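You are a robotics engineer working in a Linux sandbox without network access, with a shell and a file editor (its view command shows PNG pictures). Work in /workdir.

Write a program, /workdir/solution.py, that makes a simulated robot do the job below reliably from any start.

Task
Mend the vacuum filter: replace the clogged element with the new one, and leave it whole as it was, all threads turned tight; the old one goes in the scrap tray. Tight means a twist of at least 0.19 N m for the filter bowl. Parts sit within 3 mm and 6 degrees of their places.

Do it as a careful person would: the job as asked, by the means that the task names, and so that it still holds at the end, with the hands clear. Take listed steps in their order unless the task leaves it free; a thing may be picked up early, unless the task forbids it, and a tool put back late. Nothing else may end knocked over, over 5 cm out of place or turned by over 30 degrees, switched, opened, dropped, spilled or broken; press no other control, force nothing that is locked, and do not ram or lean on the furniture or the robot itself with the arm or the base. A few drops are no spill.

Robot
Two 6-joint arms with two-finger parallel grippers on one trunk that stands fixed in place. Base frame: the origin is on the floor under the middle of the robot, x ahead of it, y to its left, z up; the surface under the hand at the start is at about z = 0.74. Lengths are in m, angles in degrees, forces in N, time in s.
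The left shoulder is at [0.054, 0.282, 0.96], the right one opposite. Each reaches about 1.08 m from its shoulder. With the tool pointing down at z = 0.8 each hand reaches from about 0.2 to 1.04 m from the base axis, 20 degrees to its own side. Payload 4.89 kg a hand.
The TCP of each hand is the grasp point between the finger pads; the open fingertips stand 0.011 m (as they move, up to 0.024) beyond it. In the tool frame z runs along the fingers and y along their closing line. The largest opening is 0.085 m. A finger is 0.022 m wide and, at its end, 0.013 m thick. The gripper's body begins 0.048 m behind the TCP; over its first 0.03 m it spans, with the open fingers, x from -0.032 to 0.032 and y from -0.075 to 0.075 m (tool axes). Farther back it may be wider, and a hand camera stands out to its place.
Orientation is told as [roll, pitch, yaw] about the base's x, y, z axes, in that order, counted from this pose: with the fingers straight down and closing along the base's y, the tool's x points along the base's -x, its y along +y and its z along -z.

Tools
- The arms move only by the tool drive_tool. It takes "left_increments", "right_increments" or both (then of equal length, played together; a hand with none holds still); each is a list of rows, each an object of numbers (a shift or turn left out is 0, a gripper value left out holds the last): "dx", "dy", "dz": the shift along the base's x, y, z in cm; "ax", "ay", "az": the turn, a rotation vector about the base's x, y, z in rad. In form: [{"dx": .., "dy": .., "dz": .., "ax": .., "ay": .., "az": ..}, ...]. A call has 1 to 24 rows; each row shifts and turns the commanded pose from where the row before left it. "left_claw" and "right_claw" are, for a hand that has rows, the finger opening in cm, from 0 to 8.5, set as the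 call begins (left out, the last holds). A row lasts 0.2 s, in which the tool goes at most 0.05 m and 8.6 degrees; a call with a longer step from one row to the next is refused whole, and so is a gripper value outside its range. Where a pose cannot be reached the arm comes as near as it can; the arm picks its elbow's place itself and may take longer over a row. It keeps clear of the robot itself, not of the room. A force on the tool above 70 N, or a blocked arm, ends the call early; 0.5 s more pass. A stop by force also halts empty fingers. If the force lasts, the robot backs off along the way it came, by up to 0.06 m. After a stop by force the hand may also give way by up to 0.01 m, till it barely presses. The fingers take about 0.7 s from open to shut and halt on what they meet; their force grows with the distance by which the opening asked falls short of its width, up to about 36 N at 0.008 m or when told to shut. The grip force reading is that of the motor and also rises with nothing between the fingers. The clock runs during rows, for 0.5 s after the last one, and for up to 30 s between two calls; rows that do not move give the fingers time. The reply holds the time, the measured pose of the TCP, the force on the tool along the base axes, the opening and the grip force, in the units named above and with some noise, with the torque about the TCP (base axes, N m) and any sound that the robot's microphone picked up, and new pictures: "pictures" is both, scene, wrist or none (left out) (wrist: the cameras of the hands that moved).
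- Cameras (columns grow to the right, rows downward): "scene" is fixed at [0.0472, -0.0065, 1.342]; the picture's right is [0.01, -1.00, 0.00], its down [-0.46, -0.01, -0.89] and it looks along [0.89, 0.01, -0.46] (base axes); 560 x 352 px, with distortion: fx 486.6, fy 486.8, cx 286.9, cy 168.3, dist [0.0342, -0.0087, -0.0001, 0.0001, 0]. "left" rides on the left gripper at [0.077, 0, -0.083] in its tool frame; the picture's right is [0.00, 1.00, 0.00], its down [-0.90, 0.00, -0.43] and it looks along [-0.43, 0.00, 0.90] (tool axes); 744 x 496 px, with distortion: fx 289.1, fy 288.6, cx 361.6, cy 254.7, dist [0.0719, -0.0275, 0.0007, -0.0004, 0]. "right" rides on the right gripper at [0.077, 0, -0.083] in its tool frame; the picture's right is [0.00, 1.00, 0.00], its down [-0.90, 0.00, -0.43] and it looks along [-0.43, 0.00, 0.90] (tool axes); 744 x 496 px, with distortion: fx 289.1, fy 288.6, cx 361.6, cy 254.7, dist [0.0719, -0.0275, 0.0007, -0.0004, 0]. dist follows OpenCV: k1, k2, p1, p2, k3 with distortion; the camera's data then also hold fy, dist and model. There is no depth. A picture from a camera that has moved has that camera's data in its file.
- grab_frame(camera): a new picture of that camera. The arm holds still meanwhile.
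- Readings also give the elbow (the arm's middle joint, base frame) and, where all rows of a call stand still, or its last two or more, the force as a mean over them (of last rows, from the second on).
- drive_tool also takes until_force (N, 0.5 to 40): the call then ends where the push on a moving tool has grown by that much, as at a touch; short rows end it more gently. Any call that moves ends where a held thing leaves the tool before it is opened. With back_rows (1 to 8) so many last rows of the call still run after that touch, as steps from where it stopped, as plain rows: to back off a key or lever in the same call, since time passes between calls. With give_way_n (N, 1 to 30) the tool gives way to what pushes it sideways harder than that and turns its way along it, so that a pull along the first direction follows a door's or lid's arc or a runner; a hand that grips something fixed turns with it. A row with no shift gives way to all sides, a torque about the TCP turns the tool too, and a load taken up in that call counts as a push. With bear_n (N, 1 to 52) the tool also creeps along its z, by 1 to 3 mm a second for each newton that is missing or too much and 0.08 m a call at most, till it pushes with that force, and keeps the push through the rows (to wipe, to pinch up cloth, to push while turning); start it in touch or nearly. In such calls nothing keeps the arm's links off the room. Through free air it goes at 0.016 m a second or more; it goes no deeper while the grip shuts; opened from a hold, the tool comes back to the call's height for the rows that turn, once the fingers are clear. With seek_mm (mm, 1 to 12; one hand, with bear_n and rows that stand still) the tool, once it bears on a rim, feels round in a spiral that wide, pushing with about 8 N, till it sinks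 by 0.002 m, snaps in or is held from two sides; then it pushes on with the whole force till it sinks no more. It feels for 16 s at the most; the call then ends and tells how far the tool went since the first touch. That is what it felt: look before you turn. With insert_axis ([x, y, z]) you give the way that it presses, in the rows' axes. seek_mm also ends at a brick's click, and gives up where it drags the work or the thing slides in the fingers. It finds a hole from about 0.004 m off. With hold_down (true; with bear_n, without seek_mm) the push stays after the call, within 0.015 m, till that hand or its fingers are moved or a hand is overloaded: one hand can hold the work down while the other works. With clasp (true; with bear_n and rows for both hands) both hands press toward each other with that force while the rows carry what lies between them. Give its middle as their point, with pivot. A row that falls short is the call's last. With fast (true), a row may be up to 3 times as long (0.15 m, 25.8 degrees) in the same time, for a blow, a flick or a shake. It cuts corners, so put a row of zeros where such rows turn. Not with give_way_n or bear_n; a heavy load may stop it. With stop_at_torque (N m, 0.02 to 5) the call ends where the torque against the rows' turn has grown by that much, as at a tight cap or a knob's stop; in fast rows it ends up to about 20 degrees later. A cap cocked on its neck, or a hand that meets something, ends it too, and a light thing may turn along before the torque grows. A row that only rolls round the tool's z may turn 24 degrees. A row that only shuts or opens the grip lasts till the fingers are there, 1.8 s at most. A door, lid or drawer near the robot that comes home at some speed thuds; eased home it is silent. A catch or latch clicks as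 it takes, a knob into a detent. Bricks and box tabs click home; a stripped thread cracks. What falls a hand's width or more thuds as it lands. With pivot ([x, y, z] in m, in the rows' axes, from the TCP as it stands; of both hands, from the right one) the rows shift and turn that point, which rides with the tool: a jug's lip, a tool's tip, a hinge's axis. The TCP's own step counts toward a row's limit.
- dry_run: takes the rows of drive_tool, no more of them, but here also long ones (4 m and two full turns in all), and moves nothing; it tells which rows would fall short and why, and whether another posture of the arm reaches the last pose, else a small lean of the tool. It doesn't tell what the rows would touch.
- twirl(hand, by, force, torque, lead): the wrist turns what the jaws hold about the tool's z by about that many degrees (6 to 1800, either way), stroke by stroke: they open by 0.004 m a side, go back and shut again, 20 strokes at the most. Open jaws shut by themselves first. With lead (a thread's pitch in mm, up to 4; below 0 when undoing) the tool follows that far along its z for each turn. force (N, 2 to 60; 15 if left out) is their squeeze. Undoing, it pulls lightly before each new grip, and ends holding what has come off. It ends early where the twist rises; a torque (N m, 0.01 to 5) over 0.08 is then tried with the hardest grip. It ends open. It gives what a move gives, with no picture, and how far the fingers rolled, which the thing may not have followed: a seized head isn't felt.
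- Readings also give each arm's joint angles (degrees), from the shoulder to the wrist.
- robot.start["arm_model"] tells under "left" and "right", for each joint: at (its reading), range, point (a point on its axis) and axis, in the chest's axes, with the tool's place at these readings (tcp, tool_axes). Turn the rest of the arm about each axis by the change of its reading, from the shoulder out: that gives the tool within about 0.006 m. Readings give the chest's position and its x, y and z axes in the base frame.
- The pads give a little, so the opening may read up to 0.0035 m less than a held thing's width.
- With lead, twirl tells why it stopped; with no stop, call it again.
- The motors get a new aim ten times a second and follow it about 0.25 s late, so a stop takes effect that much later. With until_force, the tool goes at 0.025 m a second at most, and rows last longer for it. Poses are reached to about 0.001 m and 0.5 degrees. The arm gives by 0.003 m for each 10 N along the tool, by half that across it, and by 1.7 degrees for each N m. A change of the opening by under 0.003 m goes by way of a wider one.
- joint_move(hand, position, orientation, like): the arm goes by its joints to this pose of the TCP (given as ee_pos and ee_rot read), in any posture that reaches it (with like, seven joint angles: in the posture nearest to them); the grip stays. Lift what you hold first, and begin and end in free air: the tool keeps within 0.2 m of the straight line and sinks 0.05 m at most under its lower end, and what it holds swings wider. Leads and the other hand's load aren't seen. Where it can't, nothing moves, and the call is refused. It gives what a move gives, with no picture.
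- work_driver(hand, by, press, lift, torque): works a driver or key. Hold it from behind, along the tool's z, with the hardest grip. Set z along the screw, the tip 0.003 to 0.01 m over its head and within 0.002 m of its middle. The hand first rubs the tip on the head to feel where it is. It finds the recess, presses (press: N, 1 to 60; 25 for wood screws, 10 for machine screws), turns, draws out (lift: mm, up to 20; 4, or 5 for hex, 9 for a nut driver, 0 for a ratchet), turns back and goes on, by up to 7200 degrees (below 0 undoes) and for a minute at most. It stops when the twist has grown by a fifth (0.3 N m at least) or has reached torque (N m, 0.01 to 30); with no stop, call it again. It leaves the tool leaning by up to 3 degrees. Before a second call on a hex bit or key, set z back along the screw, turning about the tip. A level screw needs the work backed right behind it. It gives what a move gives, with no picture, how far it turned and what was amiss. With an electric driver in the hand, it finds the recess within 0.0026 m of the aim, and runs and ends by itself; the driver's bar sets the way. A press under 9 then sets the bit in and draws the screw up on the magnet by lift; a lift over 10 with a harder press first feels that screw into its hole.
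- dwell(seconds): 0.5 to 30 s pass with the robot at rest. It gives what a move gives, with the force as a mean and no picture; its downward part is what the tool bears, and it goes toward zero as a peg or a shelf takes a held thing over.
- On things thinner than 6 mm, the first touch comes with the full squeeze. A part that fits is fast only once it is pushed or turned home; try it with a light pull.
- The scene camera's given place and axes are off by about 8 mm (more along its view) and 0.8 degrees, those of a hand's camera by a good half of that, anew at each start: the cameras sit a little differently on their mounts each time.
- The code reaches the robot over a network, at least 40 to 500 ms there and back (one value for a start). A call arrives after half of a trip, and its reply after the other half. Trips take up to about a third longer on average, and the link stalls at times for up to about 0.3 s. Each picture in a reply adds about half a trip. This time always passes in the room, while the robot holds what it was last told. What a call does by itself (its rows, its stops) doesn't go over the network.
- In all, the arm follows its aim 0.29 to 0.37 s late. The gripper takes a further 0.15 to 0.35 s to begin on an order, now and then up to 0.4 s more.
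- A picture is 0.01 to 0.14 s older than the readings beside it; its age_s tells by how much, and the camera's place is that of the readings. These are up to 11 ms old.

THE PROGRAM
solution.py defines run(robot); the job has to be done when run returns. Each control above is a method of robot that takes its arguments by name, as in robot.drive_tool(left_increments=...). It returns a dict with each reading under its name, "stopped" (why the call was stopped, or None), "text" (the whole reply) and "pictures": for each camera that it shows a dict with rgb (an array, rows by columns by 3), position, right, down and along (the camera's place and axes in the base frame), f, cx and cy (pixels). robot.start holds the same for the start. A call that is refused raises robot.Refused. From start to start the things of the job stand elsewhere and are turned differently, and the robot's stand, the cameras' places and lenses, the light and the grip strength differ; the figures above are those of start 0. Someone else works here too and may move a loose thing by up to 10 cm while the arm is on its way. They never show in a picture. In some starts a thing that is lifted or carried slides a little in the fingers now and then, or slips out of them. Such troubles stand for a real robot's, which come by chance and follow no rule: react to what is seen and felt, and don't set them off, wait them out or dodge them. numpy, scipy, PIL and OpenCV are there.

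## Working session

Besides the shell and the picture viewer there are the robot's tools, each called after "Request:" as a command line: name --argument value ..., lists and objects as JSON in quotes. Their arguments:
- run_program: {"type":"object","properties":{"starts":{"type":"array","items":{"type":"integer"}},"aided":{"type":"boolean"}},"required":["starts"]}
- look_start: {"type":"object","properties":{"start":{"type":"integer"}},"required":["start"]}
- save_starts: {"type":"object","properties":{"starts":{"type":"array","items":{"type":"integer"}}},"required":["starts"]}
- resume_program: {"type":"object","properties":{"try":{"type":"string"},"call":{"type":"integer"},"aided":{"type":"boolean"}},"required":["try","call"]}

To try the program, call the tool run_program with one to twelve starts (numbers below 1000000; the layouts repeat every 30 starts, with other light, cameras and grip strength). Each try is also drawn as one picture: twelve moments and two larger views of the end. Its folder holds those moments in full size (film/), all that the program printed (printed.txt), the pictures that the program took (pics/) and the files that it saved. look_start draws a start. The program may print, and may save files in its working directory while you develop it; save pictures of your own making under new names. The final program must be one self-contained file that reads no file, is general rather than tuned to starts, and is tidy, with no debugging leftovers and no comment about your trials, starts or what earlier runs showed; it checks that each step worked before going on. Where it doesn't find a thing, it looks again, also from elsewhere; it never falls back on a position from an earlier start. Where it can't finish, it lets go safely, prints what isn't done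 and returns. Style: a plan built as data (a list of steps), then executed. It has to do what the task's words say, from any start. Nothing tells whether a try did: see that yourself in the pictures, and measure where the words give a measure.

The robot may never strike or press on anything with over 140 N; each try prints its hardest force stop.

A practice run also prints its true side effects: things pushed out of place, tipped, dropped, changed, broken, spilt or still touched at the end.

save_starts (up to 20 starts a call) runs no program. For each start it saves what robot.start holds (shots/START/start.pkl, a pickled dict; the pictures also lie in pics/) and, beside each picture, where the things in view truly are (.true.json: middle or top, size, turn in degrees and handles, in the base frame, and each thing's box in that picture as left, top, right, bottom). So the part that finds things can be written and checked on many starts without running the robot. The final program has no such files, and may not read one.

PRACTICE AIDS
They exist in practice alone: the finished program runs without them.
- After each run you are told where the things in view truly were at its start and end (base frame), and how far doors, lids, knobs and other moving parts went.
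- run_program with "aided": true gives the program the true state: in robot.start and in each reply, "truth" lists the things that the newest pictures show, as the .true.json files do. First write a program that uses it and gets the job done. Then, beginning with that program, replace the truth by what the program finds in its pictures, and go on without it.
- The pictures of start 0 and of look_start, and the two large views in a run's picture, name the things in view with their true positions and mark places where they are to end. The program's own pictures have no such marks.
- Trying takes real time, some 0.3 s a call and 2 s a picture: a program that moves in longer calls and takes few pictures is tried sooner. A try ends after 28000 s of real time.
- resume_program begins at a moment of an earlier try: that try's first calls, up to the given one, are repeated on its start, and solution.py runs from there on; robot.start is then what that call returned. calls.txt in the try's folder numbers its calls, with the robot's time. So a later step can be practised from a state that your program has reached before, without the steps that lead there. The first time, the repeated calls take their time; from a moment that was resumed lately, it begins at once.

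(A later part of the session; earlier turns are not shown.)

```bash
cd /workdir; wc -l dev/core.py dev/tail.py; cat dev/build.sh; sed -n 1,330p dev/core.py
```

```text
 1008 dev/core.py
   67 dev/tail.py
 1075 total
#!/bin/sh
# dev build: core + instrumentation (+ optional extra)
cd /workdir; cat dev/core.py dev/tail.py $1 > solution.py; python -m py_compile solution.py
"""Replace the clogged element of a vacuum filter.

Lengths are in m, angles in degrees, forces in N and twists in N m; places are in the base frame.
A "site" is (x, y, yaw) of a thing that stands flat on the bench, a "pose" is the middle and the
axis of a loose part, and a "stance" is (x, y, z, yaw, pitch, roll) of a hand.
The job itself is the list PLAN at the end of the file.
"""
import math
from collections import namedtuple
from itertools import product

import cv2
import numpy as np
from scipy.ndimage import maximum_filter1d
from scipy.optimize import least_squares
from scipy.spatial.transform import Rotation

UP = np.array([0.0, 0.0, 1.0])
BENCH = 0.74


class Trouble(Exception):
    """Something did not go as meant; the step may be tried again."""


# ---------------------------------------------------------------- geometry

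def unit(v):
    return v / np.maximum(np.linalg.norm(v, axis=-1, keepdims=True), 1e-9)


def wrap(angle):
    return (angle + 180.0) % 360.0 - 180.0


def bearing(v):
    return math.degrees(math.atan2(v[1], v[0]))


def apart(a, b):
    """Distance as seen from above."""
    return np.linalg.norm(np.asarray(a)[..., :2] - np.asarray(b)[..., :2], axis=-1)


def ramp(value, low, high):
    return np.clip((value - low) / (high - low), 0.0, 1.0)


def lattice(*axes):
    return np.stack(np.meshgrid(*axes, indexing="ij"), -1).reshape(-1, len(axes)).astype(float)


def block(*ranges, spacing=0.01):
    return lattice(*(np.linspace(low, high, math.ceil(abs(high - low) / spacing) + 1) for low, high in ranges))


def to_world(site, points):
    """Points given in a site's axes, with heights above the bench; site may be a stack."""
    site, points = np.asarray(site, float)[..., None, :], np.asarray(points, float)
    cos, sin = np.cos(np.radians(site[..., 2])), np.sin(np.radians(site[..., 2]))
    x = site[..., 0] + cos * points[:, 0] - sin * points[:, 1]
    y = site[..., 1] + sin * points[:, 0] + cos * points[:, 1]
    return np.stack([x, y, np.broadcast_to(BENCH + points[:, 2], x.shape)], -1)


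def to_site(site, points):
    cos, sin = math.cos(math.radians(site[2])), math.sin(math.radians(site[2]))
    return (np.asarray(points)[..., :2] - site[:2]) @ np.array([[cos, -sin], [sin, cos]])


def covers(site, half, points, margin=0.0):
    """Whether points lie over a rectangle at a site, grown by margin."""
    return (np.abs(to_site(site, points)) < np.add(half, margin)).all(-1)


def tool_axes(yaw, pitch=0.0, roll=0.0):
    return Rotation.from_euler("xyz", [roll, pitch, yaw], degrees=True).as_matrix() * [-1, 1, -1]


def raised(stance, by):
    return stance + [0, 0, by, 0, 0, 0]


def in_batches(score, trials, size=2000):
    return np.concatenate([score(trials[i:i + size]) for i in range(0, len(trials), size)])


def climb(score, start, spread, rounds=8, count=120):
    """The best point near start and its score, by shrinking random search; score takes a stack."""
    random, best = np.random.default_rng(0), np.array(start, float)
    for shrink in 0.65 ** np.arange(rounds):
        trials = best + random.normal(size=(count, len(best))) * spread * shrink
        trials[0] = best
        values = score(trials)
        best = trials[values.argmax()]
    return best, float(values.max())


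# ---------------------------------------------------------------- the things

# Half sizes are along and across the way a thing faces; tops are heights above the bench.
PLATE_HALF, PLATE_TOP = (0.05, 0.07), 0.005
HEAD_HALF, HEAD_TOP = (0.034, 0.034), 0.042
FITTINGS_HALF, FITTINGS_TOP = (0.011, 0.074), 0.034
NECK_RADIUS, NECK_TOP, THREAD_PITCH, THREAD_LENGTH = 0.024, 0.057, 0.003, 0.009
SCREWS, SCREW_RADIUS = lattice([-0.038, 0.038], [-0.058, 0.058], [0.0075]), 0.0048
TRAY_HALF, TRAY_WALL, TRAY_FLOOR, TRAY_TOP = (0.055, 0.075), 0.006, 0.004, 0.035
LEAFLET_HALF, LEAFLET_TOP, LEAFLET_SLOPE = (0.0965, 0.21), 0.265, 1.9
CLUTTER_TOP = 0.05


def rectangle(half, margin, height, count=5):
    """Points round a rectangle that is grown by margin."""
    steps = np.linspace(-1, 1, count)
    edge = np.vstack([lattice(steps, [-1, 1]), lattice([-1, 1], steps[1:-1])])
    return np.c_[edge * np.add(half, margin), np.full(len(edge), height)]


def leaflet_face(across, heights):
    y, z = lattice(across, heights).T
    return np.c_[z / LEAFLET_SLOPE - LEAFLET_HALF[0], y, z]


# A thing that stands flat is known by its marks: (points, colour, whether they have that colour).
FILTER_MARKS = [(rectangle(HEAD_HALF, -0.006, HEAD_TOP), "blue", True),
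                (lattice([0], [-0.065, -0.055, -0.045, 0.045, 0.055, 0.065], [0.025]), "brass", True),
                (rectangle(PLATE_HALF, -0.006, PLATE_TOP, 3), "bench", False),
                (rectangle(PLATE_HALF, 0.012, 0.0), "bench", True)]
TRAY_MARKS = [(rectangle(TRAY_HALF, -0.008, TRAY_TOP), "red", True),
              (rectangle(TRAY_HALF, 0.01, TRAY_TOP / 2), "red", False)]
LEAFLET_MARKS = [(leaflet_face(np.linspace(-0.2, 0.2, 9), [0.008]), "paper", True),
                 (leaflet_face(np.linspace(-0.2, 0.2, 9), [0.0]) - [0.01, 0, 0], "paper", False),
                 (leaflet_face([-0.202, 0.202], np.linspace(0.02, 0.17, 5)), "paper", True),
                 (leaflet_face([-0.222, 0.222], np.linspace(0.02, 0.17, 5)), "paper", False),
                 (leaflet_face(np.linspace(-0.17, 0.17, 5), [0.04, 0.1, 0.16]), "bench", False)]

# A loose part is a cylinder, known by the outlines of its bands. A band runs from low to high
# along the axis, counted from the part's middle. Just inside its outline the named map is higher
# than just outside by about step; ends and sides are the weights of those pieces of the outline.
Band = namedtuple("Band", "low high radius map step ends sides")
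Part = namedtuple("Part", "name radius height grip_height bands brown")
BOWL_BANDS = (Band(-0.035, -0.0185, 0.0283, "dark", 0.35, ends=1.0, sides=1.5),
              Band(-0.0185, 0.027, 0.0265, "stain", 0.2, ends=0.2, sides=0.7))
ELEMENT_BANDS = (Band(-0.026, 0.026, 0.0147, "dark", 0.4, ends=1.0, sides=0.0),
                 Band(-0.022, 0.022, 0.0142, "solid", 0.4, ends=0.0, sides=2.0))
BOWL = Part("the bowl", 0.0285, 0.070, 0.042, BOWL_BANDS, brown=None)
OLD = Part("the clogged element", 0.015, 0.052, 0.041, ELEMENT_BANDS, brown=True)
NEW = Part("the new element", 0.015, 0.052, 0.041, ELEMENT_BANDS, brown=False)


def tilt(pose):
    return math.degrees(math.acos(np.clip(unit(pose[3:])[2], -1, 1)))


def resting(part, spots, axis=UP):
    """The poses of a part that rests on spots (x, y, z) with its axis as given."""
    rise = abs(axis[2]) * part.height / 2 + math.hypot(axis[0], axis[1]) * part.radius
    return np.concatenate(np.broadcast_arrays(np.asarray(spots) + rise * UP, axis), -1)


# ---------------------------------------------------------------- seeing

class View:
    """One picture of a hand camera, as maps of what each pixel looks like (NaN where hidden).

    Lightness and the red and blue tints are logarithms counted from the bench's own colour,
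    which takes out the camera's exposure and colour cast.
    """
    GREY = (0.14, 0.11)
    MAPS = {
        "light": lambda light, r, b: light,
        "dark": lambda light, r, b: -light - 3 * np.minimum(np.hypot(r - View.GREY[0], b - View.GREY[1]), 0.2),
        "stain": lambda light, r, b: np.maximum(ramp(np.hypot(r, b), 0, 0.17), ramp(light, -0.8, -1.2)),
        "solid": lambda *colour: View.MAPS["stain"](*colour) + View.MAPS["dark"](*colour) / 2,
        "bench": lambda light, r, b: ramp(np.hypot(r, b), 0.12, 0.07) * ramp(light, -1.3, -1.0),
        "blue": lambda light, r, b: ramp(b - r, 0.3, 0.6),
        "red": lambda light, r, b: ramp(r + np.minimum(b, 0), 0.4, 0.6),
        "brass": lambda light, r, b: ramp(-b, 0.1, 0.25) * ramp(r, 0.1, 0.2),
        "brown": lambda light, r, b: ramp(r - b, 0.25, 0.55),
        "paper": lambda light, r, b: ramp(r + b, 0.1, 0.17) * ramp(light, -0.1, 0.2) * ramp(abs(r - b), 0.4, 0.25),
    }

    def __init__(self, picture, hand):
        self.hand, self.maps = hand, {}
        self.place = np.array(picture["position"], float)
        self.axes = np.array([picture[name] for name in ("right", "down", "along")], float)
        self.lens = np.array([[picture["f"], 0, picture["cx"]], [0, picture["fy"], picture["cy"]], [0, 0, 1]])
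        rgb = picture["rgb"].astype(np.float32)
        straighten = cv2.initUndistortRectifyMap(self.lens, np.array(picture["dist"], float), None,
                                                 self.lens, rgb.shape[1::-1], cv2.CV_32FC1)
        rgb = cv2.remap(rgb, *straighten, cv2.INTER_LINEAR, borderValue=(np.nan,) * 3)
        sharp, soft = (np.log(cv2.GaussianBlur(rgb, (5, 5), blur) + 6) for blur in (0.6, 1.0))
        colour = np.dstack([sharp.mean(2), soft[..., 0] - soft[..., 1], soft[..., 2] - soft[..., 1]])
        for solid in hand.solids(hand.gap):
            corners = np.clip(self.pixels(hand.position + solid @ hand.axes.T), -5000, 5000)
            hull = cv2.convexHull(corners.astype(np.int32))
            cv2.fillConvexPoly(colour, hull, (np.nan,) * 3)
            cv2.polylines(colour, [hull], True, (np.nan,) * 3, 13)
        self.colour = colour - self.bench_colour(colour[np.isfinite(colour[..., 0])][::7])

    def bench_colour(self, samples):
        """The commonest of the greener tints, steadied over this camera's pictures, and its lightness."""
        greenness = -samples[:, 1:].sum(1)
        green = samples[greenness >= np.percentile(greenness, 70)]
        counts, *edges = np.histogram2d(*green[:, 1:].T, bins=100, range=[[-0.6, 0.4]] * 2)
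        peak = np.unravel_index(cv2.GaussianBlur(counts, (0, 0), 1.5).argmax(), counts.shape)
        self.hand.tints.append([edge[i:i + 2].mean() for edge, i in zip(edges, peak)])
        tint = np.median(self.hand.tints, 0)
        nearest = np.argsort(np.linalg.norm(samples[:, 1:] - tint, axis=1))[:len(samples) // 10]
        return np.float32([np.median(samples[nearest, 0]), *tint])

    @property
    def eye(self):
        return self.place + self.hand.mount[:3] @ self.axes

    def pixels(self, points):
        axes = Rotation.from_rotvec(self.hand.mount[3:]).as_matrix() @ self.axes
        seen = (points - self.eye) @ (self.lens @ axes).T
        return seen[..., :2] / np.maximum(seen[..., 2:], 1e-4)

    def read(self, name, points):
        """The named map at points of the room, which come as rows by columns by 3."""
        if name not in self.maps:
            self.maps[name] = self.MAPS[name](*np.moveaxis(self.colour, -1, 0)).astype(np.float32)
        at = np.clip(self.pixels(points), -10, 5000).astype(np.float32)
        return cv2.remap(self.maps[name], at, None, cv2.INTER_LINEAR, borderValue=np.nan)


def find_site(marks, views, around, span):
    """The site within span of around at which a thing's marks fit best, and how well (0 to 1)."""
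    def score(sites):
        shares = []
        for points, colour, wanted in marks:
            values = np.hstack([view.read(colour, to_world(sites, points)) for view in views])
            agreed = np.nansum(values if wanted else 1 - values, 1)
            shares.append(agreed / np.maximum(np.isfinite(values).sum(1), len(points)))
        return np.prod(np.add(shares, 0.02) / 1.02, 0)

    steps = np.arange(-span, span + 0.01, 0.015)
    trials = around + lattice(steps, steps, np.arange(-75, 90, 15))
    leaders = trials[np.argsort(-in_batches(score, trials))[:6]]
    return max((climb(score, site, [0.01, 0.01, 6]) for site in leaders), key=lambda found: found[1])


def sight_screws(view, site, slack):
    """The screws of the filter's plate within slack of where they should be, as {number: pixel}."""
    cell, rim = 0.00025, 30
    span = np.arange(-rim - round(slack / cell), rim + round(slack / cell) + 1) * cell
    around = lattice(span, span, [0]).reshape(len(span), len(span), 3)
    spot = np.hypot(*np.mgrid[-rim:rim + 1, -rim:rim + 1]) * cell > SCREW_RADIUS
    spot = cv2.GaussianBlur(spot.astype(np.float32), (0, 0), 2)
    found = {}
    for number, screw in enumerate(to_world(site, SCREWS)):
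        patch = view.read("light", screw + around)
        if np.isfinite(patch).all():
            _, match, _, (column, row) = cv2.minMaxLoc(cv2.matchTemplate(patch, spot, cv2.TM_CCOEFF_NORMED))
            if match > 0.8:
                found[number] = view.pixels(screw + around[row + rim, column + rim])
    return found


def fit_mount(hand, views, site):
    """Correct a hand camera's mount from views of the plate's screws; gives the filter's exact site."""
    def misfit(values):
        hand.mount, jitter = values[:6], values[9:].reshape(-1, 3)
        screws = to_world(values[6:9], SCREWS)
        gaps = [((view.pixels(screws[list(found)] + shift) - list(found.values())) / 0.25).ravel()
                for view, found, shift in zip(views, sightings, jitter) if found]
        return np.concatenate([*gaps, values[:3] / 0.004, values[3:6] / 0.007, jitter.ravel() / 0.0007])

    values = np.r_[hand.mount, site, np.zeros(3 * len(views))]
    for slack in (0.013, 0.003):
        sightings = [sight_screws(view, values[6:9], slack) for view in views]
        values = least_squares(misfit, values, loss="soft_l1", x_scale="jac").x
        hand.mount = values[:6]
    if sum(len(found) >= 2 for found in sightings) < 3:
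        raise Trouble("the screws of the filter's plate were not made out")
    return values[6:9]


def sight_frame(poses, eye):
    """For each pose its axes (toward the eye, across, along the part) and the eye's place in them."""
    axis = unit(poses[:, 3:])
    level = ((eye - poses[:, :3]) * axis).sum(1, keepdims=True)
    toward = eye - poses[:, :3] - level * axis
    axes = np.stack([unit(toward), np.cross(axis, unit(toward)), axis], 1)
    return axes, np.linalg.norm(toward, axis=1, keepdims=True), level


def on_part(poses, axes, angle, radius, height):
    local = np.broadcast_arrays(radius * np.cos(angle), radius * np.sin(angle), height)
    return poses[:, None, :3] + np.stack(local, -1) @ axes


def outline(band, distance, level, count):
    """A band's outline for eyes at some distance from its axis and some level along it.

    Gives, for points on it: the angle from the eye's side, the height, the way outward (its
    radial and its axial share) and the weight.
    """
    pieces = []
    if band.ends:
        angle = (np.arange(count) + 0.5) * 2 * np.pi / count
        facing = distance * np.cos(angle) - band.radius
        for height, end in ((band.low, -1), (band.high, 1)):
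            rise = level - height
            scale = np.sign(end * facing - rise) / (np.hypot(rise, facing) + 1e-9)
            pieces.append((angle, height, -rise * scale, facing * scale, band.ends * ((facing > 0) ^ (end * rise > 0))))
    if band.sides:
        heights = np.linspace(band.low, band.high, count // 4 + 2)[1:-1]
        graze = np.arccos(band.radius / np.maximum(distance, band.radius))
        length = (band.high - band.low) / 0.05 * distance * (distance > band.radius) / np.hypot(distance, level)
        pieces += [(side * graze, heights, 1.0, 0.0, band.sides * length) for side in (-1, 1)]
    return [np.hstack(column) for column in zip(*(np.broadcast_arrays(*piece) for piece in pieces))]


def likeness(part, views, blur, count):
    """A score of poses (1 at the most): how well the part's outlines fit the views to within blur."""
    def score(poses):
        agreed = seen = whole = 0.0
        for view in views:
            axes, distance, level = sight_frame(poses, view.eye)
            for band in part.bands:
                angle, height, radial, axial, weight = outline(band, distance, level, count)
                inside, outside = (view.read(band.map, on_part(poses, axes, angle, band.radius + off * radial,
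                                                               height + off * axial)) for off in (-blur, blur))
                fit = np.tanh((inside - outside) / band.step)
                agreed, seen = agreed + np.nansum(weight * fit, 1), seen + (weight * np.isfinite(fit)).sum(1)
                whole = whole + weight.sum(1)
        return agreed / np.maximum(seen, whole / len(views))
```

```bash
cd /workdir; sed -n 330,700p dev/core.py
```

```text
        return agreed / np.maximum(seen, whole / len(views))
    return score


def is_brown(pose, views):
    angle, height = lattice([-0.5, 0, 0.5], [-0.008, 0, 0.008]).T
    pleats = [view.read("brown", on_part(pose[None], sight_frame(pose[None], view.eye)[0], angle, OLD.radius, height))
              for view in views]
    return np.nansum(pleats) > np.isfinite(pleats).sum() / 2


def likely_poses(part, views, spots, count):
    """The best fitting poses of a part that stands or lies on one of the spots, the best first."""
    turns = np.radians(np.arange(0, 360 if part is BOWL else 180, 15))
    lying = np.c_[np.cos(turns), np.sin(turns), 0 * turns]
    trials = np.vstack([resting(part, spots, axis) for axis in (UP, *lying)])
    rough = likeness(part, views, 0.003, 12)
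    values, found = in_batches(rough, trials), []
    for _ in range(count):
        pose = trials[values.argmax()]
        values[(apart(trials, pose) < 0.012) & (trials[:, 3:] @ pose[3:] > 0.8)] = -1
        swing = 0.1 * (pose[5] == 0)
        found.append(climb(likeness(part, views, 0.002, 24), pose, [0.003, 0.003, 0, swing, swing, 0], 5, 60))
    return sorted(found, key=lambda each: -each[1])


def measure(part, views, starts):
    """The pose that fits close views best, and how well; it rests flat unless it clearly doesn't."""
    sharp = likeness(part, views, 0.0013, 32)
    fits = []
    for start in starts:
        swing = 0.05 * (abs(start[5]) < 0.5)
        fits.append(climb(sharp, start, [0.0015, 0.0015, 0, swing, swing, 0]))
        loose, _ = climb(likeness(part, views, 0.0025, 20), start, [0.003] * 3 + [0.12] * 3, count=200)
        loose, fit = climb(sharp, loose, [0.001] * 3 + [0.03] * 3, 6)
        fits.append((loose, fit - 0.08))
    pose, fit = max(fits, key=lambda each: each[1])
    flip = -1 if part is not BOWL and pose[5] < 0 else 1
    return np.r_[pose[:3], flip * unit(pose[3:])], fit


# ---------------------------------------------------------------- the bench

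class Scene:
    """What is known of the bench and of the things on it."""
    CELL = 0.005

    def __init__(self):
        self.filter = self.tray = self.leaflet = None
        self.poses = {}
        xs, ys = np.arange(0.1, 1.3, self.CELL), np.arange(-0.9, 0.9, self.CELL)
        self.cells = lattice(xs, ys, [BENCH]).reshape(len(xs), len(ys), 3)
        self.bare = np.zeros(self.cells.shape[:2], bool)

    @property
    def seat(self):
        """The middle of the head's top, where the element and the bowl belong."""
        return np.array([*self.filter[:2], BENCH + HEAD_TOP])

    def note(self, views):
        """Take in where the bench is bare now, and where the tray stands if it is in sight."""
        bench = np.fmax.reduce([view.read("bench", self.cells) for view in views])
        self.bare = np.where(np.isnan(bench), self.bare, bench > 0.5)
        site, fit = find_site(TRAY_MARKS, views, self.tray, 0.12)
        if fit > 0.6:
            self.tray = site

    def cell_of(self, points):
        index = np.round((points[..., :2] - self.cells[0, 0, :2]) / self.CELL).astype(int)
        return tuple(np.moveaxis(np.clip(index, 0, np.subtract(self.bare.shape, 1)), -1, 0))

    def depth_in(self, region):
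        return cv2.distanceTransform(region.astype(np.uint8), cv2.DIST_L2, 5) * self.CELL

    def inland(self):
        """For each cell, how far it lies inside the bench's edge."""
        _, labels, stats, _ = cv2.connectedComponentsWithStats((self.depth_in(self.bare) > 0.006).astype(np.uint8))
        top = cv2.findNonZero((labels == 1 + stats[1:, cv2.CC_STAT_AREA].argmax()).astype(np.uint8))
        return self.depth_in(cv2.fillConvexPoly(np.zeros(self.bare.shape, np.uint8), cv2.convexHull(top), 1))

    def ground(self, points):
        """The points, put on whatever a part would rest on there."""
        level = np.select([covers(self.filter, HEAD_HALF, points), covers(self.filter, PLATE_HALF, points),
                           covers(self.tray, TRAY_HALF, points)], [HEAD_TOP, PLATE_TOP, TRAY_FLOOR], 0.0)
        return np.concatenate([points[..., :2], BENCH + level[..., None]], -1)

    def leaflet_top(self, points, margin=0.0):
        depth = to_site(self.leaflet, points)[..., 0] + LEAFLET_HALF[0] + margin
        return covers(self.leaflet, LEAFLET_HALF, points, margin) * np.clip(depth * LEAFLET_SLOPE, 0, LEAFLET_TOP)

    def relief(self, points, margin, without=None):
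        """The height of the known things at these points, with each of them grown by margin."""
        tops = [top * covers(self.filter, half, points, margin) for half, top in
                ((PLATE_HALF, PLATE_TOP), (FITTINGS_HALF, FITTINGS_TOP), (HEAD_HALF, HEAD_TOP))]
        tops.append(NECK_TOP * (apart(points, self.filter) < NECK_RADIUS + margin))
        tops.append(covers(self.tray, TRAY_HALF, points, margin)
                    * np.where(covers(self.tray, TRAY_HALF, points, -TRAY_WALL - margin), TRAY_FLOOR, TRAY_TOP))
        tops.append(self.leaflet_top(points, margin))
        for part, pose in self.poses.items():
            if part is not without:
                for middle in pose[:3] + np.outer([-0.5, 0, 0.5], part.height * pose[3:]):
                    top = middle[2] - BENCH + part.radius * math.hypot(pose[3], pose[4])
                    tops.append(top * (apart(points, middle) < part.radius + margin))
        return BENCH + np.max(tops, 0)

    def clutter(self, points):
        """The height to allow for unknown things, where the bench was not seen bare."""
        known = covers(self.filter, PLATE_HALF, points, 0.015) | covers(self.tray, TRAY_HALF, points, 0.015)
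        return BENCH + CLUTTER_TOP * ~(known | self.bare[self.cell_of(points)])

    def suspects(self, views):
        """Spots of the bench near which the views show something other than the bench."""
        near = np.zeros(self.bare.shape, np.uint8)
        inland = self.inland() > 0.005
        for view in views:
            stained = (view.read("stain", self.cells + 0.015 * UP) > 0.7) & inland
            rays = self.cells[stained] + np.linspace(0, 1, 16)[:, None, None] * (view.eye - self.cells[stained])
            stained[stained] = (rays[..., 2] >= BENCH + self.leaflet_top(rays, 0.01)).all(0)
            near |= cv2.morphologyEx(stained.astype(np.uint8), cv2.MORPH_OPEN, np.ones((2, 2), np.uint8))
        spots = self.cells[(self.depth_in(1 - near) < 0.025) & inland]
        return self.ground(spots[self.leaflet_top(spots) == 0])

    def free_spots(self, part, near):
        """Spots where a part can stand with room round it, not far from near, as (cost, spot)."""
        cells = self.cells[::4, ::4]
        room = self.depth_in(self.bare & (self.relief(self.cells, 0.0) == BENCH))[::4, ::4]
        cost = (apart(cells, near) + 4 * np.maximum(part.radius + 0.05 - room, 0)
                + 1.5 * np.maximum(0.17 - self.inland()[::4, ::4], 0))
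        fits = (room > part.radius + 0.015) & (apart(cells, self.filter) > 0.11)
        return sorted(zip(10 * cost[fits], cells[fits]), key=lambda each: each[0])[:25]


# ---------------------------------------------------------------- the hands

Load = namedtuple("Load", "part middle axis")


def fingertip(gap):
    """How far the fingers stand beyond the TCP at an opening."""
    return 0.011 + 0.0135 * math.sqrt(max(0.0, 1 - (gap / 0.085) ** 2))


class Hand:
    """One arm. Its rows are relative, so it keeps track of the stance that it was last told."""
    WIDE = 0.085
    WRIST_BACK, WRIST_OUT, WRIST_ASIDE = 0.242, 0.1, 0.134
    FOLDED, STRETCHED = 0.16, 0.812
    UPPER_PARTS = np.vstack([block((-0.04, 0.04), (-0.04, 0.04), (-0.29, -0.08), spacing=0.02),
                             block((0.045, 0.1), (-0.025, 0.025), (-0.12, -0.075), spacing=0.015)])
    JOINT = block(*[(-0.055, 0.055)] * 3, spacing=0.03)

    def __init__(self, robot, side):
        self.robot, self.side, self.sign = robot, side, 1 if side == "left" else -1
        self.shoulder = np.array([0.06, self.sign * 0.42, 0.96])
        self.mount, self.tints, self.filter_site = np.zeros(6), [], None
        self.load = None
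        self.reply = robot.start
        self.aim = self.measured()

    def reading(self, name):
        return self.reply[f"{self.side}_{name}"]

    @property
    def position(self):
        return np.array(self.reading("ee_pos"))

    @property
    def axes(self):
        return tool_axes(*self.reading("ee_rot")[::-1])

    @property
    def gap(self):
        return self.reading("finger_gap")

    def measured(self):
        roll, pitch, yaw = self.reading("ee_rot")
        return self.stance(self.position, yaw, pitch) + [0, 0, 0, 0, 0, roll]

    def wrist(self, stance):
        """The arm's heading, the wrist's first joint and the end of the forearm at a stance."""
        along = tool_axes(*stance[3:])[:, 2]
        centre = stance[:3] - self.WRIST_BACK * along
        offset = math.asin(min(1.0, self.WRIST_ASIDE / apart(centre, self.shoulder)))
        heading = math.radians(bearing(centre - self.shoulder)) + self.sign * offset
        across = np.array([-math.sin(heading), math.cos(heading), 0.0])
        joint = centre - self.WRIST_OUT * unit(np.cross(along, across))
        return math.degrees(heading), joint, joint + self.sign * self.WRIST_ASIDE * across

    def stance(self, position, yaw, pitch=0.0):
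        """A stance, with its yaw wound the way that the wrist can go."""
        heading, _, _ = self.wrist(np.array([*position, yaw, pitch, 0.0]))
        return np.array([*position, heading + wrap(yaw - heading), pitch, 0.0])

    def spare_reach(self, stance):
        """Below 0 where the arm would be overstretched or folded against the trunk."""
        _, _, forearm = self.wrist(stance)
        return min(self.STRETCHED - np.linalg.norm(forearm - self.shoulder), apart(forearm, self.shoulder) - self.FOLDED)

    def solids(self, gap):
        """The gripper's body, links and pads and what they hold, as points in the tool frame."""
        tip, inner = fingertip(gap), gap / 2
        solids = [block((-0.032, 0.032), (-0.075, 0.075), (-0.06, -0.048))]
        for side in (-1, 1):
            solids.append(block((-0.011, 0.011), (side * inner, side * (inner + 0.014)), (tip - 0.036, tip), spacing=0.008))
            solids.append(block((-0.018, 0.018), (side * inner, side * (inner + 0.03)), (-0.048, tip - 0.036)))
        if self.load:
            part, middle, axis = self.load
            angle, radius, height = lattice(np.linspace(0, 2 * np.pi, 13), [0, part.radius], [-0.5, 0.5]).T
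            axes = np.array([np.cross([0, 1, 0], axis), [0, 1, 0], axis])
            solids.append(on_part(middle[None], axes, angle, radius, height * part.height)[0])
        return solids

    def bulk(self, stance, gap):
        """Points all over the hand, its load and the wrist, in the room."""
        points = np.vstack([*self.solids(gap), self.UPPER_PARTS]) @ tool_axes(*stance[3:]).T + stance[:3]
        _, joint, forearm = self.wrist(stance)
        return np.vstack([points, joint + self.JOINT, forearm + self.JOINT])

    def rows(self, stances, stride, turn):
        """The way through the stances, as the stances passed and the rows between them."""
        path = [self.aim]
        for goal in stances:
            change = goal - path[-1]
            count = max(1, math.ceil(np.linalg.norm(change[:3]) / stride), math.ceil(np.linalg.norm(change[3:]) / turn))
            path.extend(np.linspace(path[-1], goal, count + 1)[1:])
        rows = []
        for a, b in zip(path, path[1:]):
            spin = Rotation.from_matrix(tool_axes(*b[3:]) @ tool_axes(*a[3:]).T).as_rotvec()
            rows.append(dict(zip(("dx", "dy", "dz", "ax", "ay", "az"), map(float, [*100 * (b - a)[:3], *spin]))))
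        return path[1:], rows

    def can_go(self, stances):
        _, rows = self.rows(stances, 0.2, 45)
        try:
            return "would fall short" not in self.robot.dry_run(**{f"{self.side}_increments": rows})["text"]
        except self.robot.Refused:
            return False

    def drive(self, *stances, opening=None, **feel):
        """Go through the stances; tells whether a touch or a twist named in feel ended it early."""
        path, rows = self.rows(stances, 0.02 if self.load else 0.04, 8.3)
        if opening is not None:
            feel[f"{self.side}_claw"] = 100 * min(opening, self.WIDE)
        for first in range(0, len(rows), 24):
            self.reply = self.robot.drive_tool(**{f"{self.side}_increments": rows[first:first + 24]}, **feel)
            self.aim = path[first:first + 24][-1].copy()
            stopped = self.reply["stopped"] or ""
            fell_short = "out of reach" in self.reply["text"]
            if fell_short or (stopped and "row's line" not in stopped):
                self.aim = self.measured()
            elif stopped or "bear_n" in feel:
                self.aim[2] = self.position[2]
            elif np.linalg.norm(self.reading("ft_force")) < 2.5:
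                self.aim[:3] += 0.25 * (self.position - self.aim[:3])
            if self.load and ("left the tool" in stopped or self.gap < self.load.part.radius):
                name, self.load = self.load.part.name, None
                raise Trouble(f"{name} slipped out of the fingers")
            if fell_short or (stopped and "as was asked" not in stopped):
                raise Trouble(f"the {self.side} hand was held up: {stopped or 'out of reach'}")
            if stopped:
                return True
        return False

    def shut_on(self, part):
        self.drive(self.aim, self.aim, opening=0.0)
        if abs(self.gap + 0.002 - 2 * part.radius) > 0.006:
            gap = self.gap
            self.let_go(part)
            raise Trouble(f"the fingers closed to {gap:.3f} m, which is not on {part.name}")

    def let_go(self, part):
        self.load = None
        self.drive(self.aim, opening=2 * part.radius + 0.016)

    def look(self):
        return View(self.robot.grab_frame(camera=self.side)["pictures"][self.side], self)


# ---------------------------------------------------------------- the job

HIGH, LOWEST_EMPTY, HEADROOM = 1.1, BENCH + 0.12, 0.028
LOOKOUTS = [(0.45, -0.1), (0.72, -0.15), (0.45, -0.4), (0.45, 0.15), (0.68, 0.05)]
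PITCHES = (-25, 68)
TIGHT = 0.36
ASIDE, TRAY, SEAT = "aside", "tray", "seat"


class Job:
    """The robot's two hands, of which one works at a time, and what it knows."""

    def __init__(self, robot):
        self.hands = [Hand(robot, "right"), Hand(robot, "left")]
        self.hand = self.hands[0]
        self.scene = Scene()
        self.surveyed = False
        self.last_place = {}
        self.thread = self.screwed = self.twist = 0.0

    # ---- getting about

    def clear_height(self, stance, gap):
        """How high the TCP must be over a stance to keep the hand well clear of everything."""
        if self.scene.leaflet is None:
            return HIGH
        points = self.hand.bulk(stance, gap)
        tops = np.maximum(self.scene.relief(points, 0.014), self.scene.clutter(points))
        return max(stance[2] + (tops - points[:, 2]).max() + HEADROOM, 0.0 if self.hand.load else LOWEST_EMPTY)

    def rise(self):
        lift = self.clear_height(self.hand.aim, self.hand.gap) - self.hand.aim[2]
        if lift > 0.003:
            self.hand.drive(raised(self.hand.aim, lift))

    def travel(self, goal, opening=None):
        """Go to a stance, or to the clear height above it, over whatever is in the way."""
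        hand = self.hand
        self.rise()
        path = np.array([hand.aim, *hand.rows([goal], 0.018 if hand.load else 0.03, 8)[0]])
        floor = [self.clear_height(stance, max(hand.gap, opening or 0.0)) for stance in path]
        path[:, 2] = np.maximum(path[:, 2], maximum_filter1d(floor, 3))
        hand.drive(*path, np.r_[goal[:2], max(goal[2], floor[-1]), goal[3:]], opening=opening)

    def awkwardness(self, stance, gap, without):
        spare = self.hand.spare_reach(stance)
        if spare < 0:
            return math.inf
        points = self.hand.bulk(stance, gap)
        touching, close, unknown = (max(0.0, (tops - points[:, 2]).max()) for tops in (
            self.scene.relief(points, 0.002, without), self.scene.relief(points, 0.012, without), self.scene.clutter(points)))
        return 1000 * max(0.0, touching - 0.001) + 60 * close + 20 * unknown + 30 * max(0.0, 0.015 - spare)

    def choose(self, options, without=None):
        """Of options (cost, stances, opening), the roomiest that the arm can go through."""
        costs = [cost + sum(self.awkwardness(stance, opening, without) for stance in stances)
                 for cost, stances, opening in options]
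        for index in np.argsort(costs)[:15]:
            if costs[index] < math.inf and self.hand.can_go(options[index][1]):
                return options[index][1:]
        raise Trouble(f"the {self.hand.side} hand cannot get there")

    def park(self):
        self.travel(self.hand.stance([0.42, 0.45 * self.hand.sign, HIGH], 0), Hand.WIDE)

    def take_hand_for(self, *places):
        """Go on with the hand at work if it reaches these places, else with the one that does better."""
        def reach(hand):
            return min(0.0, *(hand.spare_reach(hand.stance([*place[:2], LOWEST_EMPTY], 0)) for place in places))

        best = max(self.hands, key=lambda hand: reach(hand) + 0.001 * (hand is self.hand))
        if best is not self.hand:
            self.park()
            self.hand = best
        if best.filter_site is None:
            self.calibrate(self.look_at(self.scene.seat, 0.28, (-35, 35)))
        self.scene.filter = best.filter_site

    # ---- looking

    def look_at(self, target, distance, turns):
        """Views from a distance with the fingers pointing at target, one for each turn of the hand."""
        options = []
        for swing, pitch in product((0, 30, -30, 60, -60, 90, -90), (0, -15, 15, -30)):
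            yaws = self.scene.filter[2] + swing + np.array(turns)
            stances = [self.hand.stance(target - distance * tool_axes(yaw, pitch)[:, 2], yaw, pitch) for yaw in yaws]
            stances.sort(key=lambda stance: abs(stance[3] - self.hand.aim[3] - 360 * np.sign(self.hand.aim[3] - yaws.mean())))
            options.append((abs(swing) / 90 + abs(pitch) / 15, stances, Hand.WIDE))
        views = []
        for stance in self.choose(options)[0]:
            self.travel(stance, Hand.WIDE)
            views.append(self.hand.look())
        return views
```

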